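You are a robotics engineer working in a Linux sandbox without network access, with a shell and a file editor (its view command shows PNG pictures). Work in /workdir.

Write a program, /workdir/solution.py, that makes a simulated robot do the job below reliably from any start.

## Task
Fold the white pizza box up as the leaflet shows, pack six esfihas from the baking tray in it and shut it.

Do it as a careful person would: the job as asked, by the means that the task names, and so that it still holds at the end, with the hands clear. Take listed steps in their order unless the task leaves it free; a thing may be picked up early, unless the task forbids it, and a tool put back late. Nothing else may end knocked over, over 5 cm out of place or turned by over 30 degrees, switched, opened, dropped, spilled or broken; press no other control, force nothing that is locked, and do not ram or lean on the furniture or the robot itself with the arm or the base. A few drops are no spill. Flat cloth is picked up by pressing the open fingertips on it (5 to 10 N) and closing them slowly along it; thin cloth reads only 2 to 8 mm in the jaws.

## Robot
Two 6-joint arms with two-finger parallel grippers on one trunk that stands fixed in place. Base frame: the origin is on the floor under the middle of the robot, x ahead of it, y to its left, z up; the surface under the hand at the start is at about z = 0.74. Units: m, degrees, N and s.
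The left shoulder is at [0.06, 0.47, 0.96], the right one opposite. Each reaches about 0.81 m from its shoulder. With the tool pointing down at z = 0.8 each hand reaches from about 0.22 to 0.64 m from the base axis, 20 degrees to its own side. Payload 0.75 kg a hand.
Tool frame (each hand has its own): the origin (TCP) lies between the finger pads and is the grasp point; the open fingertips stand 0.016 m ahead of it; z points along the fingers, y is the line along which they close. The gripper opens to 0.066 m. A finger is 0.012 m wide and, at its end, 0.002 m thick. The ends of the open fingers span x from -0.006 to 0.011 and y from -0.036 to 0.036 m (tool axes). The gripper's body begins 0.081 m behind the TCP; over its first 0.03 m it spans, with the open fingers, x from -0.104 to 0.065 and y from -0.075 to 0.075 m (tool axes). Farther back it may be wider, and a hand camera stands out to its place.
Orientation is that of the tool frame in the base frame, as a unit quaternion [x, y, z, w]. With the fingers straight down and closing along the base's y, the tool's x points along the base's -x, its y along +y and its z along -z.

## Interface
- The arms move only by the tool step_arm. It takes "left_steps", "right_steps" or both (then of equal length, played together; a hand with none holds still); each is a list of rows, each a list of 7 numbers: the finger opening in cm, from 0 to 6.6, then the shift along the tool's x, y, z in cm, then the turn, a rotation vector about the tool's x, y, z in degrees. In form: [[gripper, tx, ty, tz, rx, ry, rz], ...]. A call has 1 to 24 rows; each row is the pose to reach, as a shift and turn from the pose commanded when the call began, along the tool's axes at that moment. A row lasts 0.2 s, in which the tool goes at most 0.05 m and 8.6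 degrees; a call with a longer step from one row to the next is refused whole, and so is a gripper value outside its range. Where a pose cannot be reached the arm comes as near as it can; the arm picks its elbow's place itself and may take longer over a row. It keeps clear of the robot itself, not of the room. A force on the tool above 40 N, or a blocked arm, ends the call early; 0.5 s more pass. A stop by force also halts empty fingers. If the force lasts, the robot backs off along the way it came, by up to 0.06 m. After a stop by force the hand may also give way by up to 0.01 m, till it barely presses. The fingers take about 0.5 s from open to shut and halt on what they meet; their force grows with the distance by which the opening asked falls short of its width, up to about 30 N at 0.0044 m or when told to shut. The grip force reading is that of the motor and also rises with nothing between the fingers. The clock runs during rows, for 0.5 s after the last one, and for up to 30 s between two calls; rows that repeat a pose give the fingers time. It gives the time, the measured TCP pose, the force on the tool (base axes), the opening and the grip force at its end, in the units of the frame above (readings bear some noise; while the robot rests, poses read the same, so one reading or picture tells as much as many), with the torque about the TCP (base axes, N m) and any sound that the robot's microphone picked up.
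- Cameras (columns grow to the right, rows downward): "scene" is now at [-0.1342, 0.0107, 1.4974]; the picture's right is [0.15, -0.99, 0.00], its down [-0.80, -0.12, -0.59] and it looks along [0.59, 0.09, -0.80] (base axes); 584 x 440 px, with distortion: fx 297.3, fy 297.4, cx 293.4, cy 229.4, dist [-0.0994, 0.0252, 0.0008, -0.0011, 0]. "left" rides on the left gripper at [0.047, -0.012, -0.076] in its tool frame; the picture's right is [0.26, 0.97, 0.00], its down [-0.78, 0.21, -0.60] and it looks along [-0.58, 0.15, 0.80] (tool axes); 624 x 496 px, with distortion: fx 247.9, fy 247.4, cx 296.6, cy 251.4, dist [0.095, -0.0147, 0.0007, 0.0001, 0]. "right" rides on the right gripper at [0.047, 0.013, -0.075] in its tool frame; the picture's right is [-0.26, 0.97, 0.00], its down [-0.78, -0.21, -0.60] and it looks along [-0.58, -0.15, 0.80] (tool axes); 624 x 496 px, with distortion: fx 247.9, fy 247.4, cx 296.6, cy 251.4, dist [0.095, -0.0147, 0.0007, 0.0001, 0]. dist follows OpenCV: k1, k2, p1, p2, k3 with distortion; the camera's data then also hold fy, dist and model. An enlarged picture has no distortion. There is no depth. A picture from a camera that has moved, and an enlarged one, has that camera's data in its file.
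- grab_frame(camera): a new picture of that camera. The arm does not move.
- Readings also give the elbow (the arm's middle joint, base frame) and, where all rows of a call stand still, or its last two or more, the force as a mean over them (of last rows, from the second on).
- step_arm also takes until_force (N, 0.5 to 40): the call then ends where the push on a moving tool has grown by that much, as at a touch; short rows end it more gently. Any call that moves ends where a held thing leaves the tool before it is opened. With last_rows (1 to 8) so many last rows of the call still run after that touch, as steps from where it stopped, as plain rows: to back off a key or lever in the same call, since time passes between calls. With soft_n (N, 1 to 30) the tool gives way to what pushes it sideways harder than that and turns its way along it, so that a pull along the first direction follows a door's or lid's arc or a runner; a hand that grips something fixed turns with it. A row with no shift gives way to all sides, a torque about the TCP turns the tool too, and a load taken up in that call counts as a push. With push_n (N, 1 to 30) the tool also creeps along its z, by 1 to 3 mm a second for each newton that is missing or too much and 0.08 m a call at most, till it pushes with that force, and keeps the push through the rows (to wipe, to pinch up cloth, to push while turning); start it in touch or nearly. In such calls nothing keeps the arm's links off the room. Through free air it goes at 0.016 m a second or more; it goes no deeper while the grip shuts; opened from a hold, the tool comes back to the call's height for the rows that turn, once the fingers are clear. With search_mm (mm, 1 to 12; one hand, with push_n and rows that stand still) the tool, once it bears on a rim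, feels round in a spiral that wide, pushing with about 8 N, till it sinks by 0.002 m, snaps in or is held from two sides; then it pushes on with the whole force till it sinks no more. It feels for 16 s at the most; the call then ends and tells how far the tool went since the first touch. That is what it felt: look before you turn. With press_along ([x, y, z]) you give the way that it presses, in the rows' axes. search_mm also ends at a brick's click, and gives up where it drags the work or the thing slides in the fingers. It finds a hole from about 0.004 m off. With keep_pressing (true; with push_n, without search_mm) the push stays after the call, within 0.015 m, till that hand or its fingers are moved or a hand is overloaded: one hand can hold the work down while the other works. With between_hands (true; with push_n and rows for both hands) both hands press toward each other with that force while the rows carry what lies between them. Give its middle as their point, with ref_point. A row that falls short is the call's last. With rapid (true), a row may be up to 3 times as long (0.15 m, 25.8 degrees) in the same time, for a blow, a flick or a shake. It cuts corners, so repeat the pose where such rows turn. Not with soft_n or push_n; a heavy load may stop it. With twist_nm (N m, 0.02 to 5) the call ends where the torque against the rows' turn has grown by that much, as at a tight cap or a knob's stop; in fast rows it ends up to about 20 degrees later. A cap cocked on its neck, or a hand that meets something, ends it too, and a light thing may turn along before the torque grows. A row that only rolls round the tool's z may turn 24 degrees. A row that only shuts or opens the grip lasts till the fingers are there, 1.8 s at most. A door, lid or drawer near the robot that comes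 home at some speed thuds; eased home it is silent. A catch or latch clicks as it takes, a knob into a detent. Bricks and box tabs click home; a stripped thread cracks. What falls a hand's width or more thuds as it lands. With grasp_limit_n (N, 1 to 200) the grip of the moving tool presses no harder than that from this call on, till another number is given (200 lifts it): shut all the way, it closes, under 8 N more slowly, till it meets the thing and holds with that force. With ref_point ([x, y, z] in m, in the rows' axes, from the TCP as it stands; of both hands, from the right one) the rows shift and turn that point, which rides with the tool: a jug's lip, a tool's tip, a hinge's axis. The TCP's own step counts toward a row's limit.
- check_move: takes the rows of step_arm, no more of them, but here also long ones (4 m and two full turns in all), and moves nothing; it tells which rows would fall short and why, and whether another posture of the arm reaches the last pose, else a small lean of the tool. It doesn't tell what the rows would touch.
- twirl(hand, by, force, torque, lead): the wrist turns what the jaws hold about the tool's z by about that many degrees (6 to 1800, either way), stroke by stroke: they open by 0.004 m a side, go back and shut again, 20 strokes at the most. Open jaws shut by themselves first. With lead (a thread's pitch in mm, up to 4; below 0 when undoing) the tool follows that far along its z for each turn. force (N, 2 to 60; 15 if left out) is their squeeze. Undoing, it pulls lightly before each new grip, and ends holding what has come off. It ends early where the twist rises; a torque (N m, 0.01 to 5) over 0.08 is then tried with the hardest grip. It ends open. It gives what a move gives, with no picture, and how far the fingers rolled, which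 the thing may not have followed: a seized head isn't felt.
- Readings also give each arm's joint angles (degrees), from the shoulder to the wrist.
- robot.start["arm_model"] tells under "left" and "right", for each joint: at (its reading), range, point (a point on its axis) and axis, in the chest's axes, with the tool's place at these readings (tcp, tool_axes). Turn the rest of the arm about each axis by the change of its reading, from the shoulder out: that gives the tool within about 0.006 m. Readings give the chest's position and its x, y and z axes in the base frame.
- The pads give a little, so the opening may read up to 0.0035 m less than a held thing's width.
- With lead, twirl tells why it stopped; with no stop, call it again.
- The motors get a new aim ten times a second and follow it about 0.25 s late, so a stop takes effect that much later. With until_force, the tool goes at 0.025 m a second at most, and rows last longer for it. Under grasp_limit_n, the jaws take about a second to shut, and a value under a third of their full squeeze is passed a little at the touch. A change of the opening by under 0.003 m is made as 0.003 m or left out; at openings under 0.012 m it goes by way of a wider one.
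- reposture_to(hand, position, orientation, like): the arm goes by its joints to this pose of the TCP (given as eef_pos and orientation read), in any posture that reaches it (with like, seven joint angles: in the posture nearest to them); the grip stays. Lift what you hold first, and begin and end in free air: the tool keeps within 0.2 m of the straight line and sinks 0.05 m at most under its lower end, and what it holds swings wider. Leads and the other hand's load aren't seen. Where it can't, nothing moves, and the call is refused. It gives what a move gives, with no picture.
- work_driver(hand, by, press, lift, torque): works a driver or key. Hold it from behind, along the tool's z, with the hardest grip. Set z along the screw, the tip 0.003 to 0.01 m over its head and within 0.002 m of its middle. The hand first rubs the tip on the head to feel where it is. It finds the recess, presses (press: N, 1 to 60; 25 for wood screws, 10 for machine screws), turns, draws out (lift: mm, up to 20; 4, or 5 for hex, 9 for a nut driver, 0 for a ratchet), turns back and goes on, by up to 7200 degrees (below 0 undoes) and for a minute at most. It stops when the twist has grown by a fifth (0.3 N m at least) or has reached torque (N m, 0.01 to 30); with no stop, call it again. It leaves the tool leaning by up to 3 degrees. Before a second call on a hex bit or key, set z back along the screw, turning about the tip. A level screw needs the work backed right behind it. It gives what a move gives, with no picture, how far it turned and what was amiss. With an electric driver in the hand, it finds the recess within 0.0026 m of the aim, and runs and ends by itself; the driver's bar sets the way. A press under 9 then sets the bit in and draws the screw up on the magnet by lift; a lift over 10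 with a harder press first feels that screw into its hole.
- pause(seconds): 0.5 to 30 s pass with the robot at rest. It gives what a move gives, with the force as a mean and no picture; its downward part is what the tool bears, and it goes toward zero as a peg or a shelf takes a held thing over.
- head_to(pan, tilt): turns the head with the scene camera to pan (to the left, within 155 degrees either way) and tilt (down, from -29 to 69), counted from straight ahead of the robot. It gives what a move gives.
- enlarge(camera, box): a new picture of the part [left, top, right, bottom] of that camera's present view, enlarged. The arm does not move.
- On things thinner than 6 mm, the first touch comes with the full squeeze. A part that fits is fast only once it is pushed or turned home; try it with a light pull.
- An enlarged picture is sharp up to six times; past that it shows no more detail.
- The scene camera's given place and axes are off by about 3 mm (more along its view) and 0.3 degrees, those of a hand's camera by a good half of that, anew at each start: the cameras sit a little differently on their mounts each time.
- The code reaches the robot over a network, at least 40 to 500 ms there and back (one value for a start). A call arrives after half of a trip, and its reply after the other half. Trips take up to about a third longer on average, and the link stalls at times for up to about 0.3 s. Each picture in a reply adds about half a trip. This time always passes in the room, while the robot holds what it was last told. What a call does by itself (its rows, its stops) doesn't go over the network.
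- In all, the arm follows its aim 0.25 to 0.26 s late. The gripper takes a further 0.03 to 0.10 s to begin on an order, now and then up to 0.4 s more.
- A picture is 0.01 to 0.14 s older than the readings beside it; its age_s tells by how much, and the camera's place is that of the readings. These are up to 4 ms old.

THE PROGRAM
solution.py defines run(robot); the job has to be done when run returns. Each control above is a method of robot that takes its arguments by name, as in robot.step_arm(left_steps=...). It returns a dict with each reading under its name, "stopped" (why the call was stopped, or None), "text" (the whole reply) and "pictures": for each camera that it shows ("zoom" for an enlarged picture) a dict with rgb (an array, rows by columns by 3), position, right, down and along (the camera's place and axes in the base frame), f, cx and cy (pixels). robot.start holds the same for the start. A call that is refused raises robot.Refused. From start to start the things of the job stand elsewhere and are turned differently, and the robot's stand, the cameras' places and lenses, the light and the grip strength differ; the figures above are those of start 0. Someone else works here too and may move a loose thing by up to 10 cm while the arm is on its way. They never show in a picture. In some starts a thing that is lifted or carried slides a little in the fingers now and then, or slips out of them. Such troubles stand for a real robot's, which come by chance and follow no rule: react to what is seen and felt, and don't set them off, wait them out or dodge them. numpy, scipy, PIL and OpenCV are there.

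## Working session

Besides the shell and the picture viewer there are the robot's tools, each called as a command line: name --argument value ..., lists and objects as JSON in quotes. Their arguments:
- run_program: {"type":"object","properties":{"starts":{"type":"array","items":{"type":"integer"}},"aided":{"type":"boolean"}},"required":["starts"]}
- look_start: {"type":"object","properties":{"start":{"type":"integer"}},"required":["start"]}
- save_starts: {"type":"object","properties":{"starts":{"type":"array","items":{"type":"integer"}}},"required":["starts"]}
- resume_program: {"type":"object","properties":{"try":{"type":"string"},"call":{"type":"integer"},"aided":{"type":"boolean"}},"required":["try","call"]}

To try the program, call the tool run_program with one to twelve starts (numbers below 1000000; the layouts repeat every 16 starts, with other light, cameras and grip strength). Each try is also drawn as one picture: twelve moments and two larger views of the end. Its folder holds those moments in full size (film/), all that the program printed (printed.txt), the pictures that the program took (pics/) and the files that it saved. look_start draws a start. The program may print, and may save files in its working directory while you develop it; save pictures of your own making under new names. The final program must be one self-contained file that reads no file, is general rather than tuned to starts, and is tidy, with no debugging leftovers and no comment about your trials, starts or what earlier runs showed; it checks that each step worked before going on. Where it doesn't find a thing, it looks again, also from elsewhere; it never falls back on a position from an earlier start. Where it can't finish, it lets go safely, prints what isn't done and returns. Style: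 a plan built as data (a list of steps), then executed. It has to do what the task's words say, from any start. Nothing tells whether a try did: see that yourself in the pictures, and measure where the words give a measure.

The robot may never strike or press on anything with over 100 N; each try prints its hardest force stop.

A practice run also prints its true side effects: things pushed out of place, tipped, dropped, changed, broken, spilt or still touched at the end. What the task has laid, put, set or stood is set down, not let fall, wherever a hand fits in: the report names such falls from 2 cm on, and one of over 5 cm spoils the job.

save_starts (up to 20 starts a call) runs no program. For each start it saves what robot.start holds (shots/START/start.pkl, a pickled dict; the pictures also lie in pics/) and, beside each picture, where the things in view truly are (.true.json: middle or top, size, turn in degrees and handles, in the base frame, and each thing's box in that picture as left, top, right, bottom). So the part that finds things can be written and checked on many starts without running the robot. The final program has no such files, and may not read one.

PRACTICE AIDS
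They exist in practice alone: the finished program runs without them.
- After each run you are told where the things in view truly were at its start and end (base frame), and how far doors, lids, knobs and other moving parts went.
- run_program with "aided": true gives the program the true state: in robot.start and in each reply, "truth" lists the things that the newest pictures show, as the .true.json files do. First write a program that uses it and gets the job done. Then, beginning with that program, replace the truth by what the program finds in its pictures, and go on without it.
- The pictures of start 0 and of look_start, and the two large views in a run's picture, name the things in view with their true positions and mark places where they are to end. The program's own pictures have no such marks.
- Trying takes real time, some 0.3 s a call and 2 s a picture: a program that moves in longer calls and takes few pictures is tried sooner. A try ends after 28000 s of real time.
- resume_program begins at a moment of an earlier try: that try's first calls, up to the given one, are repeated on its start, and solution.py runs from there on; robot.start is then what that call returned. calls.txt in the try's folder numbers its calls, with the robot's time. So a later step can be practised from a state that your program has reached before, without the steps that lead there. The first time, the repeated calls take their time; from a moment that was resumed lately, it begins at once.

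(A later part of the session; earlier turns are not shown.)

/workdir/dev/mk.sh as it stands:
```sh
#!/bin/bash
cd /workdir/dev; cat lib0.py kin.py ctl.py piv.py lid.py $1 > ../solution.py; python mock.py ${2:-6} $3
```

```bash
cd /workdir; cat src/g_fold.py
```

```text
# ---------------------------------------------------------------- folding

INSIDE, OUTSIDE = -1, 1  # the finger toward the box's middle, and the one beyond the crease
RAISED = 14  # the least angle at which a finger gets a hold on a flap
SPOTS = 0, 35, -35, 70, -70  # along a side
LENGTH = {'side': SIDE, 'front ear': 54.7, 'back ear': 49.8, 'wing': WING, 'flap': 34.5}


def length_of(name):
    return next(length for part, length in LENGTH.items() if name.endswith(part))


def ears_of(name):
    return [ear for ear in NAMES if PANELS[ear].parent == name]


def sprung_back(angle):
    """Where a crease comes to rest after being bent that far."""
    return 0.6 * (angle - 13.5)


class Crease:
    """The upright plane across a crease, at one spot along it.

    In it s runs outward from the crease and z up from the table. The hand leans
    inward by a positive angle; sign tells which of its fingers is the outside one.
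    """

    def __init__(self, cell, name, along, sign):
        self.cell, self.name, self.sign = cell, name, sign
        self.out = np.array([*PANELS[name].out, 0.0])
        self.spot = np.where(self.out, [*PANELS[name].hinge, 0], [along, along, 0])

    def at(self, s, z, lean, gap, finger=0, grip=None):
        """The pose with one fingertip, or the point between the two, at (s, z)."""
        out, (cos, sin) = self.cell.box.axes @ self.out, cs(lean)
        across = out * cos + UP * sin
        point = self.cell.box.to_world(self.spot) + out * s + UP * z - finger * across * gap / 2
        return Pose(point, frame(out * sin - UP * cos, across * self.sign), gap if grip is None else grip)

    def astride(self, angle, radius, grip=0):
        """The pose with the fingers along a flap that stands at this angle."""
        return self.at(*radius * cs(angle) + (0, CARD / 2), angle - 90, grip)

    def arc(self, start, end, radius):
        return [self.astride(angle, radius) for angle in steps(start, end, 7)]

    def tip(self, finger):
        """Where a fingertip is now."""
        arm, box = self.cell.left, self.cell.box
        point, axes, _ = arm.pose()
        point = box.to_box(point + finger * self.sign * axes[:, 1] * arm.width / 2) - self.spot
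        return point @ self.out, point[2]

    def touch(self, pose, push):
        """Come down on the table or the card, and count heights from what is felt."""
        self.spot[2] += self.cell.left.touch(pose, push)

    def edge(self, name=None):
        """Where the underside of a flap's free edge is."""
        name, box = name or self.name, self.cell.box
        panel, index = PANELS[name], NAMES.index(name)
        reach = INNER if name == 'inner wall' else length_of(name)
        point = np.where(self.out, [*panel.hinge, 0], [*self.spot[:2], 0]) + self.out * reach
        R, t = box.frames()[:2]
        point = box.to_box(R[index] @ point + t[index]) - self.spot
        return np.array([point @ self.out, point[2]])

    def fork(self, edge, lean, depth):
        """Poses that bring the outside finger under a raised edge and the other over it, and how deep."""
        cos, sin = cs(-lean)
        depth = min(depth, (edge[1] - 2) / cos)
        s, z = edge - depth * np.array([sin, cos])
        gap = np.clip((edge[1] - z + 11) / sin, 28, 62)
        way = (edge[0] + 16, edge[1] + 40), (edge[0] + 14, z + 6), (edge[0] + 4, z), (s, z)
        return [self.at(*point, lean, gap, OUTSIDE) for point in way], depth


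def creases(cell, name, spots):
    return [Crease(cell, name, along, sign) for along in spots for sign in (1, -1)]


def ear_creases(cell, ear):
    return creases(cell, ear, [PANELS[ear].hinge[0]])


def slide_in(arm, way):
    """Follow the poses of a fork, slowly where it is close."""
    arm.path(way[1:2])
    arm.settle()
    arm.path(way[2:], step=6)


def pry_poses(crease, edge, top):
    return ([crease.at(edge + 7, z, -7, OPEN, OUTSIDE) for z in (60, 0)]
            + [crease.at(edge - OPEN, 3, lean, 58, INSIDE) for lean in steps(0, top, 8)])


def pry(cell, options, outcome, edge, press, squeeze, leans, bump=0, short=9, movable=True):
    """Lift a lying flap: squeeze its edge toward a fingertip pressed on the card behind it, and lean inward."""
    arm = cell.left
    crease = cell.begin(options, lambda c: pry_poses(c, edge, leans[-1]), [outcome], movable)
    arm.path([crease.at(edge + 7, 20, -7, OPEN, OUTSIDE)])
    crease.touch(crease.at(edge + 7, 0, -7, OPEN, OUTSIDE), 1)
    arm.path([crease.at(edge - bump, 0, -7, OPEN, OUTSIDE)], 2, step=4)
    arm.path([crease.at(crease.tip(OUTSIDE)[0], 0, -1.5, OPEN, OUTSIDE)], press)
    anchor = crease.tip(INSIDE)[0]
    arm.fingers(OPEN - short - 3, grasp_limit_n=squeeze)
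    for lean in leans:
        press = arm.press_on([crease.at(anchor, 3, lean, arm.width - 1, INSIDE, arm.width - short)], press, swing=4)
        if arm.read('gripper_force') < 1:
            break
    anchor, gap = crease.tip(INSIDE)[0], arm.width
    arm.goal = crease.at(anchor, 3, lean, gap, INSIDE)
    arm.path([arm.goal, crease.at(anchor, 3, lean - 10, min(OPEN, gap + 15), INSIDE)], 5, grasp_limit_n=200)
    arm.path([crease.at(anchor - 2, 12, lean - 15, OPEN, INSIDE), crease.at(anchor - 2, 60, lean / 3, OPEN, INSIDE)])


def lift_ear(cell, ear, **options):
    edge = length_of(ear) * cs(cell.box[ear])[0]
    pry(cell, ear_creases(cell, ear), {ear: 22}, edge, 16, 4, (18, 34), bump=3, **options)


def lever_side(cell, side):
    """Start a side's crease: raise one of its ears, then pry by that ear's edge."""
    ears = {-138: side.replace('side', 'front ear'), 135: side.replace('side', 'back ear')}
    first = bool(max(cell.box['near side'], cell.box['far side']) < 60)

    def room_at(spot, places):
        # Until one side stands the box is hard to move, so the place must also suit the next moves.
        pairs = zip(creases(cell, side, [spot]), creases(cell, side, [spot / 2]))
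        return cell.room_for([pry_poses(crease, 40, 36) + first * ([later.astride(70, 70, 40)] + later.arc(65, 140, 7))
                              for crease, later in pairs], places)

    def effort(spot):
        here, ear = room_at(spot, cell.here())[0], ears[spot]
        lifting = cell.room_for([pry_poses(c, length_of(ear), 34) for c in ear_creases(cell, ear)], cell.here())[0]
        moving = 0 if here > 1 else 2 - min(1, room_at(spot, cell.free_places()).max())
        return moving + (cell.box[ear] <= RAISED) * (1 + 1.5 * (lifting < 1))

    spot = min(ears, key=effort)
    if cell.box[ears[spot]] <= RAISED:
        return lift_ear(cell, ears[spot])
    cell.require(lambda places: room_at(spot, places))
    pry(cell, creases(cell, side, [spot]), {side: 20}, 40, 20, 12, (12, 24, 36), bump=1, movable=False)


def pry_side(cell, side):
    edge = cs(cell.box[side]) @ (SIDE, CARD / 2)
    pry(cell, creases(cell, side, SPOTS), {side: 40}, edge, 20, 10, (12, 24, 36, 46), short=7)


def release(arm, crease, start, angle, radius):
    """Bring a pinched flap back to where it will stay, open and draw out."""
    arm.path(crease.arc(start, angle, radius), 3, swing=8)
    arm.path([crease.astride(angle, radius, 16)])
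    arm.path([crease.astride(angle, 65, 16)])


def bite_side(cell, side):
    """Take a half raised side between the fingers and turn it well past upright."""
    arm, (cos, sin) = cell.left, cs(cell.box[side])
    inner = np.array([8 * cos - 1.5 * sin, 1.5 + 8 * sin + 1.5 * cos])
    edge = np.array([SIDE * cos + 1.5 * sin, 1.5 + SIDE * sin - 1.5 * cos])
    across, back = cs(-20), cs(70)
    gap, depth = (edge - inner) @ across, (edge - inner) @ back
    middle = inner + across * gap / 2

    def entry(crease):
        return [crease.at(*middle + back * rise, -20, gap + slack)
                for rise, slack in ((depth + 30, 18), (depth + 8, 18), (0, 12), (0, 0))]

    outcome = {side: 72, **{ear: cell.box[ear] / 3 for ear in ears_of(side)}}
    crease = cell.begin(creases(cell, side, SPOTS), lambda c: entry(c) + c.arc(70, 140, 7), [outcome])
    slide_in(arm, entry(crease))
    arm.path([crease.astride(70, SIDE - depth)], 5, step=3)
    arm.path(crease.arc(70, 140, 7), 8, swing=8)
    release(arm, crease, 140, 78, 7)


def draw_over(cell, name, spots, anchor, top):
    """Bend a standing flap almost flat: one fingertip stands on the card inside, the other draws the flap over."""
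    arm, start, length = cell.left, cell.box[name], length_of(name)
    foot, reach, leans, gaps = np.array([-anchor, 3.0]), length - 12, [], []
    for angle in np.r_[start, steps(start, top, 6)]:
        along = cs(angle)
        root = 1.5 * along[::-1] * [1, -1] + (0, 1.5) - foot
        if angle <= 135:
            lean = min(45, 0.95 * (angle - start))
            gap = (root + length * along) @ cs(lean)
            reach = min(length - 10, (gap * cs(lean) - root) @ along)
        else:
            lean, gap = min(45, bearing(root + reach * along)), np.linalg.norm(root + reach * along)
            reach -= 0.8
        leans.append(lean)
        gaps.append(min(OPEN, gap))

    def stroke(crease):
        return [crease.at(*foot, lean, gap, INSIDE, gap - 4) for lean, gap in zip(leans, gaps)]

    outcome = {name: sprung_back(top - 6), **{ear: -3 for ear in ears_of(name)}}
    crease = cell.begin(creases(cell, name, spots), lambda c: [c.at(-anchor, 75, 0, OPEN, INSIDE)] + stroke(c), [outcome])
    arm.path([crease.at(-anchor, 15, 0, OPEN, INSIDE)])
    crease.touch(crease.at(*foot, 0, OPEN, INSIDE), 2)
    arm.path([crease.at(*foot, 0, OPEN, INSIDE)], 18)
    push = arm.press_on(stroke(crease), 18, swing=8)
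    s, gaps = crease.tip(INSIDE)[0], np.linspace(arm.width + 4, OPEN, 8)
    arm.path([crease.at(s, 3, lean, gap, INSIDE) for lean, gap in zip((30, 35, 35, 30, 22, 14, 6, 0), gaps)],
             0.6 * push, swing=8)
    arm.path([crease.at(s + 4, 15, 0, OPEN, INSIDE), crease.at(s + 4, 60, 0, OPEN, INSIDE)])


def roll_ear(cell, ear, top, radius, height, rest):
    """Pinch an ear of a standing side from above and roll it inward."""
    arm, panel, start = cell.left, PANELS[ear], cell.box[ear]
    across = np.array([np.sign(panel.hinge[0]), 0, 0])

    def at(crease, angle, height, grip):
        box, (cos, sin) = cell.box, cs(min(87, max(80, cell.box[panel.parent]) + angle / 4))
        upright, inward = across * cos + UP * sin, UP * cos - across * sin
        cos, sin = cs(angle)
        point = across * SIDE_U + crease.out * EAR_V + upright * height + (crease.out * cos + inward * sin) * radius
        return Pose(box.to_world(point + UP * CARD / 2),
                    box.axes @ frame(-upright, (inward * cos - crease.out * sin) * crease.sign), grip)

    def arc(crease, first, last):
        return [at(crease, angle, height, 0) for angle in steps(first, last, 10)]

    crease = cell.begin(creases(cell, ear, [across[0] * 80]), lambda c: [at(c, start, 70, 32)] + arc(c, start, top),
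                        [{ear: sprung_back(top - 6)}])
    arm.path([at(crease, start, height, 32)])
    arm.fingers(0)
    arm.path(arc(crease, start, top), 10, swing=8)
    arm.path(arc(crease, top, rest), 5, swing=8)
    arm.path([at(crease, rest, height, 16)])
    arm.path([at(crease, rest, 68, 16)])


def rock(cell, wall, top):
    """Start a lying wall's crease: pinch a folded ear and rock the box up on that wall."""
    arm = cell.left

    def at(crease, angle, grip=0, height=11):
        cos, sin = cs(angle)
        return crease.at(height * sin - 3.5 * cos, 1.5 + height * cos + 3.5 * sin, -angle, grip)

    def arc(crease, start, end):
        return [at(crease, angle) for angle in steps(start, end, 8)]

    crease = cell.begin(creases(cell, wall, (-76, 76)), lambda c: [c.at(0, 72, 0, 30)] + arc(c, 0, top),
                        [{wall: sprung_back(top - 10)}], rises=True)
    arm.path([crease.at(0, 17, 0, 30)])
    arm.path([at(crease, 0, 0, 15)])
    arm.path([at(crease, 0)], 8)
    arm.path(arc(crease, 0, top), 8)
    arm.path(arc(crease, top, 0), 3)
    arm.path([at(crease, 0, 20, 14)])
    arm.path([crease.at(0, 75, 0, 20)])


def bend_tab(cell, name, spots, top, rest):
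    """Fork a flap of the hovering lid, pinch it and turn it up."""
    arm = cell.left

    def poses(crease):
        way, depth = crease.fork(crease.edge(), -36, 26)
        return way + crease.arc(54, top, length_of(name) - depth)

    crease = cell.begin(creases(cell, name, spots), poses, [{name: sprung_back(top - 5)}])
    way, depth = crease.fork(crease.edge(), -36, 26)
    radius = length_of(name) - depth
    slide_in(arm, way)
    arm.path([crease.astride(54, radius)], 2, step=4)
    arm.path(crease.arc(54, top, radius), 5, swing=8)
    release(arm, crease, top, rest, radius)


# ---------------------------------------------------------------- the double front wall

STRIP = 'front wall', 'wall top', 'inner wall'


def strip_at(*angles):
    return dict(zip(STRIP, angles))


# A wall top that lies on the ears holds the sides upright.
UPRIGHT = {name: 89 for name in NAMES if name.endswith(('side', 'front ear'))}
CAUGHT, LOCKED = {**UPRIGHT, **strip_at(90, 75, 104)}, {**UPRIGHT, **strip_at(89, 89, 90)}
SPRUNG = [strip_at(50, 50, 61), strip_at(48, 50, 15), strip_at(48, 7, 47)]


def slopes(box):
    """The angles of the strip's three panels to the table."""
    return np.cumsum([box[name] for name in STRIP])


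def on_strip(crease, angles, radius, grip=0):
    """The pose with the fingers along the inner wall, that far from its crease, for these slopes of the strip."""
    point = cs(np.array(angles, float)) @ (FRONT, TOP, radius) + (0, CARD / 2)
    return crease.at(*point, angles[2] - 90, grip)


def raise_strip(cell):
    """Fork the strip's raised edge and swing the whole strip up by it."""
    arm = cell.left

    def swing(crease):
        return [on_strip(crease, (t - 28, t - 14, t), 16) for t in np.linspace(50, 105, 9)]

    crease = cell.begin(creases(cell, 'front wall', [0]), lambda c: c.fork(c.edge('inner wall'), -48, 23)[0] + swing(c),
                        [strip_at(20, 10, 10)])
    slide_in(arm, crease.fork(crease.edge('inner wall'), -48, 23)[0])
    arm.path([on_strip(crease, (20, 31, 42), 16)], step=4)
    arm.path(swing(crease), swing=8)
    arm.path([on_strip(crease, (0.8 * t - 4, 0.9 * t - 2, t), 16) for t in np.linspace(95, 42, 8)], swing=8)
    arm.path([on_strip(crease, (30, 36, 42), 16, 22)])
    arm.path([on_strip(crease, (30, 36, 42), 60, 22)])


def raise_wall(cell):
    """Slide the fingers down the strip to the front wall and turn that past upright."""
    arm, back = cell.left, cs(42)
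    deep = FRONT * cs(cell.box['front wall']) + (0, CARD / 2) - back * (FRONT - 28) + 3 * cs(-48)

    def entry(crease):
        return [crease.at(*deep + back * rise, -48, gap) for rise, gap in ((95, 30), (70, 30), (30, 22), (0, 18))]

    crease = cell.begin(creases(cell, 'front wall', [0]), lambda c: entry(c) + c.arc(42, 103, 28), [{'front wall': 49}])
    slide_in(arm, entry(crease))
    arm.path([crease.astride(42, 28)], 3, step=4)
    arm.path(crease.arc(42, 103, 28), 5, swing=8)
    arm.path(crease.arc(103, 62, 28), 2, swing=8)
    arm.path([crease.astride(62, 28, 16)])
    arm.path([crease.astride(60, 72, 18), crease.astride(60, 105, 18)])


def fold_strip(cell):
    """Fold the strip over the ears and clamp it till the tabs catch; a strip that is curled needs no rolling."""
    start = slopes(cell.box)
    if start[2] < 145:
        return roll_strip(cell, start)
    crease = cell.begin(creases(cell, 'front wall', [0]), lambda c: [curling(c, start)[0].above(45)] + curling(c, start)
                        + [c.at(-24, 4, 8, 30, INSIDE)], [CAUGHT] + SPRUNG)
    cell.left.path([curling(crease, start)[0].above(6)])
    clamp_strip(cell, crease, start)


def rolling(crease, start, radius, end):
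    """Poses that roll the pinched strip to this slope; a wall top not yet creased bends once the wall is upright."""
    wall, poses = min(92, 144 - start[2] + start[0]), []
    for share in np.linspace(0, 1, 16):
        raised, slope = min(1, share / (0.9 if radius > 0 else 0.6)), start[2] + share * (end - start[2])
        top = slope - (start[2] - start[1] + 8 * raised) * (radius > 0)
        poses.append(on_strip(crease, (start[0] + raised * (wall - start[0]), top, slope), radius))
    return poses


def pinch_and_roll(cell, start, radius, end, outcomes, later=lambda crease: []):
    arm = cell.left
    crease = cell.begin(creases(cell, 'front wall', [0]),
                        lambda c: [on_strip(c, start, 65, 24)] + rolling(c, start, radius, end) + later(c), outcomes)
    roll = rolling(crease, start, radius, end)
    arm.path([roll[0]._replace(grip=18), roll[0]])
    expect(arm.width > 0.8, 'the strip is not in the fingers')
    arm.path(roll[1:10], 3, swing=8)
    arm.path(roll[10:], 7, swing=8)
    return crease


def crease_top(cell):
    """Start the wall top's crease: the pinching fingers reach past the inner wall's crease and keep that straight."""
    rest, radius = np.array([50, 80, 80]), -TOP / 2
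    crease = pinch_and_roll(cell, slopes(cell.box), radius, 156, [strip_at(50, 28, 0)])
    cell.left.path([on_strip(crease, angles, radius) for angles in np.linspace((90, 146, 146), rest, 8)], 2, swing=8)
    cell.left.path([on_strip(crease, rest, radius, 18)])
    cell.left.path([on_strip(crease, rest, 65, 18)])


def roll_strip(cell, start):
    """Roll the inner wall over by a pinch, and get one finger to each side of the double wall."""
    arm = cell.left
    crease = pinch_and_roll(cell, start, 18, 160, [CAUGHT] + SPRUNG,
                            lambda c: [c.at(-29, 46, -25, 44, INSIDE), c.at(-24, 4, 8, 30, INSIDE)])
    # The upper finger holds the inner wall down while the other comes out from under it and takes its place.
    s, z = crease.tip(OUTSIDE)
    way = (s, z - 1, 70, 8), (0.7 * s - 7, z - 3, 62, 18), (0.3 * s - 17, 47, 48, 28), (-24, 45, 30, 32)
    arm.path([crease.at(*pose, OUTSIDE) for pose in way], 10, step=4, swing=7)
    arm.path([crease.at(-24, 45, -24, 32, OUTSIDE)], 10, swing=7)
    expect(crease.tip(OUTSIDE)[1] < 54, 'the inner wall does not go down')
    arm.path([crease.at(-24, 45, -24, 2, OUTSIDE)], 10)
    arm.path([crease.at(-26, 46, 25, 2, INSIDE)], 8, swing=7)
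    arm.path([crease.at(-26, 46, 25, gap, INSIDE) for gap in range(8, 51, 6)], 8)
    arm.path([crease.at(-26, 46, -22, 50, INSIDE)], 8, swing=7)
    clamp_strip(cell, crease, np.array([86, 174, 188]))


def curling(crease, start):
    """Poses that curl the strip on from these slopes: one fingertip on the inner wall, the other behind the wall."""
    poses = []
    for share in np.linspace(0, 1, 7):
        wall, top, inner = start + np.minimum(1, share / np.array([0.7, 0.7, 1])) * ((90, 182, 220) - start)
        pressing = cs(np.array([wall, top, inner, inner - 90])) @ (FRONT, TOP, 21, 1.5) + (0, CARD / 2)
        span = cs(np.array([wall, wall - 90])) @ (32, 2.5 + 4 * (share == 0)) + (0, CARD / 2) - pressing
        lean = max(-45, bearing(span))
        poses.append(crease.at(*pressing, lean, span[0] / cs(lean)[0], INSIDE))
    return poses


def clamp_strip(cell, crease, start):
    """Push the inner wall down with a fingertip, squeeze it to the front wall and lower its tabs into their slots."""
    arm, lean = cell.left, 12
    arm.path(curling(crease, start), 7, step=4)
    arm.path([crease.at(-25, 18, lean / 2, 28, INSIDE), crease.at(-23, 9, lean, 27, INSIDE, 24.5)], 7, step=4)
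    if crease.tip(INSIDE)[1] > 13:
        arm.path([arm.goal], 14)
    # The leaning fingers lift the inner wall as they close, so that its tabs ride over the base.
    z = max(6, crease.tip(INSIDE)[1])
    arm.goal = crease.at(-23, z, lean, 27, INSIDE)
    arm.path([crease.at(-16, z, lean, 19.5, INSIDE, 15), crease.at(-8.5, z, lean, 12, INSIDE, 0)], step=2)
    arm.fingers(0)
    if arm.width < 15:
        for squeeze in (12, 8, 5, 3):
            arm.path([crease.at(-8.5, z - 4, lean, 12, INSIDE, 0)], 3 + 0.4 * arm.read('gripper_force'),
                     grasp_limit_n=squeeze)
    arm.fingers(30)
    arm.path([crease.at(-5, z + 4, 0, OPEN)], grasp_limit_n=200)
    arm.path([arm.goal.above(85)])


def press_strip(cell):
    """Press the wall top with both fingertips until the tabs click home."""
    arm = cell.left

    def at(crease, z):
        return Pose(cell.box.to_world((0, -101, z)), frame(-UP, cell.box.axes[:, 0] * crease.sign), 40)

    crease = cell.begin(creases(cell, 'front wall', [0]), lambda c: [at(c, 95), at(c, 44)], [CAUGHT] + SPRUNG)
    arm.path([at(crease, 57)])
    arm.settle()
    for push, z in ((3, 47), (7, 46), (13, 45)):
        arm.path([at(crease, z)], push)
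    arm.path([at(crease, 99)])
    if cell.clicks >= 2:
        cell.box, cell.outcomes, cell.locked = cell.box.bent(LOCKED), [], True
```

```bash
cd /workdir; cat src/i_pack.py src/z_debug.py; cat src/t4.py src/t4.sh src/mk.sh
```

```text
# ---------------------------------------------------------------- packing and shutting

SLOTS = np.array([(32, 63), (-44, 63), (44, 3), (-32, 3), (32, -57), (-44, -57)], float)  # from the lid's end
STEEPEST = 28  # the tilt beyond which the hand's camera would meet a wall
SHUT, AJAR = {'back wall': 87, 'lid': 93, 'flap': 86}, {'back wall': 49, 'lid': 48}
CARRYING = {'right': PLANAR, 'left': BENT}

Carry = namedtuple('Carry', 'arm source target tilt')


def outside_by(box, points):
    """How far points lie outside the box's walls."""
    return (abs(box.to_box(points)[..., :2]) - (SIDE_U, EAR_V)).max(-1)


def round_esfiha(arm, point, tilt, height, grip=None):
    """The pose with the pads over an esfiha at this point, and the fingertips that high above the table."""
    box, point = arm.cell.box, np.r_[point[:2], TABLE + height + 4 * cs(tilt)[1]]
    azimuth = bearing(point - arm.error[6:9] - SHOULDER[arm.side])
    if arm.side == 'left':
        # In the box there is room for the fingers only beside the rows.
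        azimuth += (box.place[2] - 80 - azimuth) * np.interp(outside_by(box, point), (0, 60), (1, 0))
    axes = about(2, azimuth) @ about(1, 180 - tilt)
    return Pose(point + 8 * axes[:, 2] * [1, 1, 0], axes, grip)


def carrying(arm, source, target, tilt):
    """Poses between two points, low over the tray and the base and higher over the walls."""
    points = np.linspace(source, target, int(np.linalg.norm(target - source) / 20) + 2)
    heights = np.interp(abs(outside_by(arm.cell.box, points)), (50, 80), (60, 36))
    return [round_esfiha(arm, point, tilt, height) for point, height in zip(points, heights)]


def plan_carry(arm, source, target):
    """The carry between these points with the least tilt of the hand, if the arm reaches both."""
    for tilt in range(4, STEEPEST + 1, 4):
        poses = ([round_esfiha(arm, source, tilt, height) for height in (75, 0)] + carrying(arm, source, target, tilt)
                 + [round_esfiha(arm, target, tilt, 0)])
        if arm.margin(*stack(poses), CARRYING[arm.side]) > (0 if tilt == STEEPEST else 4):
            return Carry(arm, source, target, tilt)


def on_wall_top(cell, tilt):
    """The pose with the lower corner of the right hand's shut fingertips on the front wall."""
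    pose = cell.right.slanted(cell.box.to_world((0, -104, 46)), tilt)
    return pose._replace(point=pose.point - 5.5 * pose.axes[:, 0])


def behind_lid(box, back, lid, distance=None, off=3):
    """The pose with both fingertips on the lid's outside, or that far off it, for these angles of its creases.

    Toward the end they slide away from the hinge and so drag the back wall upright: else the wings land on the ears.
    """
    along, (cos, sin) = cs(back + lid), cs(np.interp(back + lid, (90, 180), (50, 41)))
    distance = distance or np.interp(back + lid, (90, 122, 158, 166), (185, 55, 92, 101))
    v, z = (WALL_V, CARD / 2) + BACK * cs(back) + distance * along + off * along[::-1] * [1, -1]
    return Pose(box.to_world((0, v, max(z, 8))), box.axes @ frame((0, -sin, -cos), np.array([1.0, 0, 0])), 50)


def lid_sweep(box):
    """Poses that get under the lid's end, swing it up and bring it down till the flap is over the front wall."""
    back, lid = min(87, box['back wall'] - 3), min(48, box['lid'])
    entry = [behind_lid(box, back, lid, distance, 14) for distance in (235, 192)]
    return ([entry[0].above(100)] + entry
            + [behind_lid(box, angle, lid, off=np.interp(angle, (10, 36), (12, 3))) for angle in steps(back, 90, 11)]
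            + [behind_lid(box, 90, angle) for angle in steps(lid, 68, 9)])


def station_room(cell, places, slots):
    """The room at these places for shutting the box, and for the right hand to reach these slots."""
    poses = ([on_wall_top(cell, 35).above(60), on_wall_top(cell, 48), on_wall_top(cell, 27)]
             + [round_esfiha(cell.right, cell.box.to_world((*slot, 0)), STEEPEST, 0) for slot in slots])
    skew = abs(bearing(places[:, :2] - SHOULDER['right'][:2]) - 90 - places[:, 2])
    return np.min([cell.margins(cell.right, poses, PLANAR, places), cell.room.for_box(cell.box, places, rises=True),
                   cell.room_for([lid_sweep(cell.box) + [behind_lid(cell.box, 90, 90)]], places), (30 - skew) / 2], 0)


def require_station(cell):
    """Have the box where it can be shut, and where the right hand reaches as many slots as the tray allows."""
    places = cell.free_places()
    first = next((k for k in (0, 2, 4, 5) if station_room(cell, places, SLOTS[k:]).max() > 3), len(SLOTS))
    cell.require(lambda places: station_room(cell, places, SLOTS[first:]))


def measure_right(cell):
    require_station(cell)
    cell.left.park()
    cell.measure(cell.right, 6)
    cell.right.measured = True


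def slot_of(esfiha):
    """The number of the slot in which an esfiha lies, clear of the others; -1 if there is none."""
    distances = np.linalg.norm(SLOTS - esfiha, axis=1)
    return distances.argmin() if distances.min() < 16 and np.sort(distances)[1] > 50 else -1


def holds(count):
    """A test for that many esfihas in their slots; all six may also lie elsewhere, apart and off the walls."""
    def test(cell):
        spread = (len(cell.packed) == len(SLOTS) and abs(np.array(cell.packed) - (0, 4)).max() < 70
                  and not cKDTree(cell.packed).query_pairs(46))
        return spread or sum(slot_of(esfiha) >= 0 for esfiha in cell.packed) >= count
    return test


def carries(cell):
    """The carries that would help, best first.

    The slots are filled from the lid's end. For one beyond its reach, the right hand passes an
    esfiha to the left by way of a nearer slot or of a free spot on the tray.
    """
    def world(point):
        return cell.box.to_world((*point, 14))

    def can(arm, point):
        return plan_carry(arm, point, point)

    for number, slot in enumerate(SLOTS):
        blocking = [e for e in cell.packed if np.linalg.norm(e - slot) <= 50]
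        astray = [e for e in blocking or cell.packed if slot_of(e) < 0]
        if len(blocking) > len(astray) or len(blocking) > 1:
            continue
        passed = [e for e in cell.packed if slot_of(e) > number and not can(cell.right, world(slot))]
        sources = list(map(world, astray + passed)) + sorted(cell.outside, key=lambda e: -e[1])
        for arm, source in product((cell.right, cell.left), sources[:1] if blocking else sources):
            yield plan_carry(arm, source, world(slot))
    for spot, source in product(cell.vacated, cell.outside):
        if can(cell.left, spot) and min(np.linalg.norm(e - spot) for e in cell.outside) > 65:
            yield plan_carry(cell.right, source, spot)


def come_down(arm, pose, depth):
    """Lower the fingers, or what they hold, lightly on the surface under this pose."""
    arm.path([pose.above(25)])
    arm.settle()
    arm.path([pose.above(10)], step=5)
    expect(arm.pose().point[2] < pose.point[2] + 15, 'something is in the way')
    arm.path([pose.above(-depth)], step=4)


def pick_up(arm, source, tilt):
    """Close the fingers gently round an esfiha; returns where it lies and how high the fingertips are."""
    arm.go(round_esfiha(arm, source, tilt, 75, OPEN), CARRYING[arm.side])
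    arm.path([round_esfiha(arm, source, tilt, 36)])
    seen = [e for e in find_esfihas(arm.view(), source, 70) if np.linalg.norm(e - source) < 25]
    expect(seen, 'the esfiha has moved')
    pose = round_esfiha(arm, seen[0], tilt, 4)
    come_down(arm, pose, 3)
    arm.path([pose.above(arm.pose().point[2] - pose.point[2])])
    arm.fingers(0, grasp_limit_n=3.5)
    expect(42 < arm.width < 58, 'the esfiha is not in the fingers')
    return seen[0], 4 + arm.pose().point[2] - pose.point[2]


def set_down(arm, point, tilt, height):
    come_down(arm, round_esfiha(arm, point, tilt, height), 3)
    arm.fingers(arm.width + 9)
    arm.path([arm.goal.above(70)])


def pack_esfiha(cell):
    """Carry one esfiha and set it down; if something is amiss on the way, put it back."""
    carry = next(filter(None, carries(cell)), None)
    if not carry:
        require_station(cell)
    expect(carry, 'no esfiha is seen within reach')
    arm, source, target, tilt = carry
    source, height = pick_up(arm, source, tilt)
    slot, boxed = cell.box.to_box(target), outside_by(cell.box, target) < 0
    try:
        arm.path(carrying(arm, source, target, tilt), step=25)
        expect(arm.width > 35, 'the esfiha has slipped out')
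        expect(not boxed or cell.confirm(arm), 'the box has moved')
        set_down(arm, cell.box.to_world(slot) if boxed else target, tilt, height)
    except Retry:
        if arm.width > 35:
            arm.path([pose.above(20) for pose in carrying(arm, arm.pose().point, source, tilt)], step=25)
            set_down(arm, source, tilt, height)
        raise
    if cell.room.at(cell.room.tray, source) < -20:
        cell.vacated.append(source)


def hold_front(cell):
    """Press the right fingertips on the front wall; returns their pose for the flap to slide down on."""
    right = cell.right
    right.go(on_wall_top(cell, 35).above(60), PLANAR)
    expect(cell.confirm(right), 'the box has moved')
    right.fingers(0)
    pose, upright = on_wall_top(cell, 48), on_wall_top(cell, 27)
    right.touch(pose, 2)
    right.bear(cell.box.axes[:, 1] - 10 * UP)
    miss = right.pose().point - pose.point
    expect(abs(miss @ cell.box.axes[:, 1]) < 4 and -8 < miss[2] < 3, 'the right hand has missed the wall top')
    return upright._replace(point=upright.point + miss)


def guide_flap(cell, upright):
    """Swing the lid over, bend the flap in with the right fingers' edge, and let it slide down that into the box."""
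    left, right, inward = cell.left, cell.right, cell.box.axes[:, 1]

    def is_down():
        return left.pose().point[2] < TABLE + 64

    left.path(lid_sweep(cell.box), step=15)
    right.path([upright], 2 * inward - 12 * UP)
    expect(right.pose().point[2] > upright.point[2] - 7, 'the right hand has slipped off the wall top')
    for angle in (71, 74, 78, 83):
        left.path([behind_lid(cell.box, 90, angle)], -2 * (inward + UP), step=6)
        if np.linalg.norm(left.read('force')) > 27:
            break
    if not is_down():
        # The flap stands on the wall top: push it off.
        right.bear(0)
        right.move(right.goal.point + 3 * UP)
        right.move(right.goal.point + 10 * inward, 4 * inward, step=3)
    expect(is_down(), 'the flap does not go in')


def shut_lid(cell):
    """The left hand swings the lid shut and presses it home; the right holds the box and guides the flap."""
    left, right = cell.left, cell.right
    cell.require(lambda places: station_room(cell, places, []))
    left.go(lid_sweep(cell.box)[0], cell.choose([cell.box], lid_sweep)[1])
    upright = hold_front(cell)
    box, inward, cell.outcomes = cell.box, cell.box.axes[:, 1], [SHUT, AJAR]
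    try:
        guide_flap(cell, upright)
        last = [([behind_lid(box, 90, 90)], 7), ([behind_lid(box, 90, 90).above(100)], 0)]
    except Retry as reason:
        print('again:', reason)
        left.path([behind_lid(box, 90, 52)])
        last = [(lid_sweep(box.bent(AJAR))[-3::-1], 0)]
    right.move(right.pose().point + 12 * UP - 14 * inward)
    right.move(right.goal.point + 25 * UP - 110 * inward, step=30)
    for poses, push in last:
        left.path(poses, push)


# ================= debug harness (not part of the final program)
import pickle, time, os, glob, traceback, sys, builtins
np.set_printoptions(suppress=True, precision=1, linewidth=200)
CFG = dict(stop=None, cheat=True, only_survey=False)
exec(open('/workdir/src/cfg.py').read())
LOG = open('log.txt', 'w', buffering=1)
def log(*a): builtins.print(*a, file=LOG)
print = log
AB = {n: ''.join(w[0] for w in n.split()) for n in NAMES}; AB.update({'far wing': 'fW', 'near wing': 'nW'})
def fmt(v, n=0): return ' '.join('%.*f' % (n, x) for x in v)
TRUE = {'angles': {}, 'place': None, 'tilt': 0, 'fresh': set(), 'es': []}
OFF = np.zeros(3)
def read_truth(reply):
    TRUE['fresh'] = set(); es = []
    for t in reply.get('truth') or []:
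        n = t['name'].replace('white pizza box', '').strip().replace('left', 'near').replace('right', 'far').replace('lid wing', 'wing').replace('lid flap', 'flap')
        if n == '': TRUE['place'] = np.array([t['centre'][0] * 1000, t['centre'][1] * 1000, t['yaw']]) + OFF; TRUE['tilt'] = t.get('tilt', 0); TRUE['fresh'].add('base')
        elif n in NAMES and 'now' in t: TRUE['angles'][n] = t['now']; TRUE['fresh'].add(n)
        elif n == 'esfiha': es.append(np.array(t['centre']) * 1000 + OFF * [1, 1, 0])
    if es: TRUE['es'] = es
class Spy:
    def __init__(s, robot): s.r = robot; s.start = robot.start; s.Refused = robot.Refused; s.n = 0; s.cell = None; s.last = {}; s.pics = 0; s.reply = robot.start; read_truth(robot.start)
    def __getattr__(s, name):
        def f(**k):
            r = getattr(s.r, name)(**k); s.n += 1; read_truth(r); c = s.cell
            if name in ('grab_frame', 'enlarge'): s.pics += 1; s.pic = r['pictures'][k['camera'] if name == 'grab_frame' else 'zoom']; return r
            s.reply = r
            ch = ' '.join('%s=%.0f' % (AB[n], a) for n, a in TRUE['angles'].items() if abs(a - s.last.get(n, 0)) > 1.2)
            s.last.update({n: a for n, a in TRUE['angles'].items() if abs(a - s.last.get(n, 0)) > 1.2})
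            if name == 'step_arm' and c and c.box:
                h = 'left' if 'left_steps' in k else 'right'; arm = getattr(c, h); c.reply = r; p = arm.pose().point
                b = Box(TRUE['place']) if TRUE['place'] is not None else c.box
                who = [x.name for x in traceback.extract_stack()[:-1] if x.name not in ('send', 'call', 'path', 'move', 'press_on')][-1]
                ex = [l for l in r['text'].split('\n') if not l.startswith(('clock', 'left_', 'right_', 'chest', 'head', 'stops so far', 'left joints allow', 'right joints allow'))]
                if who != 'swing_to' or ex or ch: log('   %d %s %s @ %s e %s F %s g %.1f %.0fN %s box %s %s %s' % (s.n, who, h[0], fmt(b.to_box(p)), fmt((p - arm.goal.point) @ b.axes), fmt(r[h + '_force']), arm.width, r[h + '_gripper_force'], ch, fmt(b.place), TRUE['tilt'] or '', str(ex)[:130] if ex else ''))
            elif r.get('stopped') or ch: log('   %d %s %s %s' % (s.n, name, r.get('stopped') or '', ch))
            return r
        return f
def true_box(box):
    b = box.bent(TRUE['angles']) if TRUE['angles'] else box.copy()
    if TRUE['place'] is not None and 'base' in TRUE['fresh']: b.place = np.where(abs(b.place - TRUE['place']) > [4, 4, 1.5], TRUE['place'], b.place)
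    return b
SEEN = []
def compare(cell, tag, prior, outcomes):
    expected = {n for o in outcomes for n in o}
    spy, b = cell.robot, cell.box
    bad = {n: (b[n], TRUE['angles'][n]) for n in TRUE['fresh'] if n != 'base' and abs(b[n] - TRUE['angles'][n]) > (2 if n in ('lid', 'back wall') else 3.5)}
    d = b.place - TRUE['place'] if 'base' in TRUE['fresh'] else np.zeros(3)
    log(' %s %d pic %d t %.0f place %s d %s' % (tag, spy.n, spy.pics, spy.reply['clock'], fmt(b.place), fmt(d, 1)), ' '.join('%s=%.0f' % (AB[n], b[n]) for n in NAMES if n in expected), 'BAD ' + ' '.join('%s %.0f/%.0f' % (AB[n], *v) for n, v in bad.items()) if bad else '')
    SEEN.append(dict(tag=tag, n=spy.n, pic=spy.pics, joints=cell.left.joints(), error=cell.left.error.copy(), prior=(prior.place, prior.angles), outcomes=outcomes, est=(b.place.copy(), b.angles.copy()), true=(TRUE['place'], dict(TRUE['angles']), set(TRUE['fresh']))))
    if CFG['cheat']:
        for n, v in bad.items():
            if abs(v[0] - v[1]) > 6: b[n] = v[1]
def wrap(cls, name):
    old = getattr(cls, name)
    def deco(f): setattr(cls, name, lambda *a, **k: f(old, *a, **k))
    return deco
@wrap(Cell, 'look')
def _(old, cell):
    prior, outcomes = cell.box.copy(), cell.outcomes
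    old(cell); compare(cell, 'LOOK', prior, outcomes); save(cell)
@wrap(Cell, 'take_stock')
def _(old, cell):
    old(cell); pickle.dump((cell.robot.pic, cell.box.place, cell.box.angles), open('zoom%d.pkl' % cell.robot.n, 'wb')); save(cell)
    log(' STOCK', cell.robot.n, np.round(cell.packed).astype(int).tolist(), len(cell.outside), 'true', [np.round(cell.box.to_box(e)).astype(int).tolist() for e in TRUE['es'] if outside_by(cell.box, e) < 20])
@wrap(Cell, 'check_lid')
def _(old, cell):
    prior, outcomes = cell.box.copy(), cell.outcomes
    old(cell); pickle.dump((cell.robot.pic, prior.place, prior.angles, TRUE), open('lid%d.pkl' % cell.robot.n, 'wb')); compare(cell, 'LID', prior, outcomes); save(cell)
def save(cell):
    if TRUE['place'] is not None:
        st = dict(off=OFF, place=cell.box.place, angles=cell.box.angles, el=cell.left.error, er=cell.right.error, stage=STATE.get('stage', 0), room_file=STATE['room'], extra={k: v for k, v in cell.__dict__.items() if k in ('packed', 'outside', 'vacated', 'clicks', 'locked')}, mr=cell.right.measured, title=PLAN[STATE.get('stage', 0)].title)
        pickle.dump(st, open('/workdir/state2/%.2f_%.4f.pkl' % (cell.robot.reply['clock'], cell.robot.reply['left_eef_pos'][0]), 'wb'))
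@wrap(Cell, 'approach')
def _(old, cell, crease, hover, posture, outcomes):
    prior = cell.box.copy(); old(cell, crease, hover, posture, outcomes); compare(cell, 'hover %s %s %+d %+d' % (AB[crease.name], fmt(crease.spot[:2]), crease.sign, posture), prior, [])
@wrap(Cell, 'confirm')
def _(old, cell, arm, *a):
    prior = cell.box.copy(); ok = old(cell, arm, *a)
    if not ok or arm.side == 'right' or cell.right.measured: compare(cell, 'confirm %s %s' % (arm.side, ok), prior, [])
    return ok
@wrap(Cell, 'overview')
def _(old, cell):
    v = old(cell); pickle.dump(cell.robot.pic, open('overview%d.pkl' % cell.robot.n, 'wb')); return v
@wrap(Cell, 'measure')
def _(old, cell, arm, count):
    vs = old(cell, arm, count); log('MEASURED', arm.side, arm.error, 'box', cell.box.place, TRUE['place'])
    if arm.side == 'left' and TRUE['place'] is not None: OFF[:] += cell.box.place - TRUE['place']; TRUE['place'] = cell.box.place.copy()
    STATE['room'] = '/workdir/state2/room_%d.bin' % (abs(hash(cell.box.place.tobytes())) % 10 ** 9); pickle.dump(cell.room.__dict__, open(STATE['room'], 'wb'))
    return vs
PLAN = [st._replace(look=getattr(Cell, st.look.__name__)) for st in PLAN]
STATE = {}; T0 = time.time()
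VIEWS = []
@wrap(Arm, 'view')
def _(old, arm):
    v = old(arm); b = arm.cell.box
    VIEWS.append(dict(pic=arm.cell.robot.pics, n=arm.cell.robot.n, side=arm.side, joints=v.joints, error=arm.error.copy(), place=b.place.copy(), angles=b.angles.copy(), true=(TRUE['place'], dict(TRUE['angles']), set(TRUE['fresh']), list(TRUE['es'])))); return v
@wrap(Cell, 'close_up')
def _(old, cell, points):
    v = old(cell, points); b = cell.box
    VIEWS.append(dict(pic=cell.robot.pics, n=cell.robot.n, side='scene', joints=cell.left.joints(), error=None, place=b.place.copy(), angles=b.angles.copy(), true=(TRUE['place'], dict(TRUE['angles']), set(TRUE['fresh']), list(TRUE['es'])))); return v
_attempt, _work, _move_box, _Cell = attempt, work, move_box, Cell
def attempt(cell, step):
    log('STEP', step.move.__name__, *step.arguments[:1], 'call', cell.robot.n, 'real %.0f' % (time.time() - T0))
    if CFG['stop'] and CFG['stop'] in step.move.__name__ + ' ' + str(step.arguments[:1]): raise SystemExit
    return _attempt(cell, step)
def move_box(cell, *a): log(' MOVE'); return _move_box(cell, *a)
_pick_up = pick_up
def pick_up(arm, source, tilt): log(' PICK', arm.side, fmt(arm.cell.box.to_box(source)), tilt); return _pick_up(arm, source, tilt)
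def work(cell, stage): STATE['stage'] = PLAN.index(stage); return _work(cell, stage)
def resume(spy):
    r = spy.start; f = min(glob.glob('/workdir/state2/*.pkl'), key=lambda f: abs(np.array(f[16:-4].split('_'), float) - [r['clock'], r['left_eef_pos'][0]]) @ [1, 100])
    st = pickle.load(open(f, 'rb')); OFF[:] = st['off']; read_truth(r); cell = spy.cell = _Cell(spy); cell.room.__dict__ = pickle.load(open(st['room_file'], 'rb')); STATE['room'] = st['room_file']
    cell.left.error, cell.right.error, cell.left.measured, cell.right.measured = st['el'], st['er'], True, st.get('mr', False); cell.box = true_box(Box(st['place'], st['angles'])); cell.__dict__.update(st['extra'])
    for arm in (cell.left, cell.right): arm.goal = arm.pose()
    cell.overview()
    log('RESUMED', f, r['clock'], cell.box.place, cell.box.angles)
    if 'resume' in CFG: return CFG['resume'](cell)
    for stage in PLAN[st['stage'] + ('title' not in st):]:
        if not work(cell, stage): log('GAVE UP', stage.title); break
_run = run
def run(robot):
    global Cell
    spy, t0, end = Spy(robot), time.time(), 'done'
    def Cell(r): spy.cell = _Cell(r); return spy.cell
    try:
        if robot.start['clock'] > 0: resume(spy)
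        elif CFG['only_survey']: Cell(spy).survey()
        else: _run(spy)
    except SystemExit: end = 'stopped'
    except Exception as e: log(traceback.format_exc()); end = repr(e)[:150]
    pickle.dump(SEEN, open('seen.pkl', 'wb')); pickle.dump(VIEWS, open('views.pkl', 'wb')); b = spy.cell.box
    builtins.print(end, 'calls', spy.n, 'real %.0f' % (time.time() - t0), ' '.join('%s=%.0f' % (AB[n], a) for n, a in (TRUE['angles'].items() or zip(NAMES, b.angles)) if abs(a) > 3))
    if not CFG.get('keep_view'): robot.head_to(pan=150, tilt=-25); robot.grab_frame(camera='scene')
"""Offline planner test: moves succeed, looks give the nominal outcome."""
exec(open('/workdir/src/t2.py').read())
def trial(n):
    global pick_up,set_down,expect
    r=Robot(n); cell=Cell(r); T=[t for t in truth0(n)['things']]; b=[t for t in T if t['name']=='white pizza box'][0]
    view=View(pickle.load(open('/workdir/over/%d.pkl'%n,'rb'))); cell.box=Box((b['centre'][0]*1000,b['centre'][1]*1000,b['yaw']))
    es=[e for e in FE(view,(450,-120),330) if abs(cell.box.to_box(e)[:2]).max()>110]; cell.room.survey(view,cell.box,es); cell.left.measured=True; cell.clicks=2
    out=[]; last=[cell.box.place.copy()]
    def look():
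        if abs(cell.box.place-last[0]).max()>1: out.append('->(%.0f,%.0f,%.0f)'%tuple(cell.box.place)); last[0]=cell.box.place.copy()
        cell.box=cell.box.bent(cell.outcomes[0] if cell.outcomes else {}); cell.focus=None; cell.outcomes=[]
    ch=cell.choose
    def choose(o,p):
        c,post=ch(o,p); out.append('%s%+.0f'%(''.join(w[0] for w in getattr(c,'name','SHUT').split()),cell.margins(cell.left,p(c),post,cell.here())[0])); return c,post
    def pu(a,s,t):
        out.append('%s%d'%(a.side[0].upper(),t)); k=[i for i,e in enumerate(es) if np.linalg.norm(e-s)<5]
        a.go(round_esfiha(a,s,t,75,OPEN),CARRYING[a.side]); a.path([round_esfiha(a,s,t,4,50)])
        if k: del es[k[0]]
        else: out[-1]+='*'; cell.packed=[e for e in cell.packed if np.linalg.norm(e-cell.box.to_box(s)[:2])>5]
        return s,6
    def sd(a,p,t,h):
        SD(a,p,t,h)
        if outside_by(cell.box,p)<0: cell.packed.append(cell.box.to_box(p)[:2])
        else: es.append(p); out[-1]+='T'
    def expect(h,o):
        if not h and o not in ('the esfiha is not in the fingers','the esfiha has slipped out'): raise Retry(o)
    pick_up=pu; set_down=sd; cell.outside=es
    cell.look=look; cell.confirm=lambda *a:True; cell.choose=choose; cell.overview=lambda:None; cell.esfihas_outside=lambda v:es
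    def measure(arm,count):
        out.append('views %d'%len([c for spot in product((-90, 90), (-120, 120, 320), [0]) for c in arm.viewpoints(cell.box.to_world(spot), 230, (-25, 0, 20, 40))]))
    cell.measure=measure
    Arm.settle=lambda s:0; Arm.view=lambda s:0
    def touch(s,pose,push): s.path([pose]); return 0
    Arm.touch=touch
    if os.environ.get('PACK'): cell.box=cell.box.bent({**LOCKED,'near back ear':85,'far back ear':85,'back wall':10,'near wing':89,'far wing':89,'flap':58})
    for stage in PLAN[6 if os.environ.get('PACK') else 1:]:
        stage=stage._replace(look=lambda c:look())
        if not work(cell,stage): out.append('GIVEUP %s'%stage.title); break
        out.append('|')
    print(n,' '.join(out),r.n); return cell
SD,FE=set_down,find_esfihas
if __name__=='__main__':
    for n in map(int,sys.argv[1:]): trial(n)
cd /workdir/src; a=("$@"); h=$(( (${#a[@]}+1)/2 )); OMP_NUM_THREADS=1 python t4.py "${a[@]:0:h}" > /tmp/o1 2>&1 & OMP_NUM_THREADS=1 python t4.py "${a[@]:h}" > /tmp/o2 2>&1; wait; cat /tmp/o1 /tmp/o2 | uniq -c | sed -E 's/( ->\([^)]*\))\1+/\1*/g' | cut -c5-620
#!/bin/bash
# mk.sh [extra files]: builds solution.py from the parts, plus extras (debug)
cd /workdir/src; cat [a-r]_*.py "$@" > ../solution.py; python -c "compile(open('../solution.py').read(),'s','exec')"
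```

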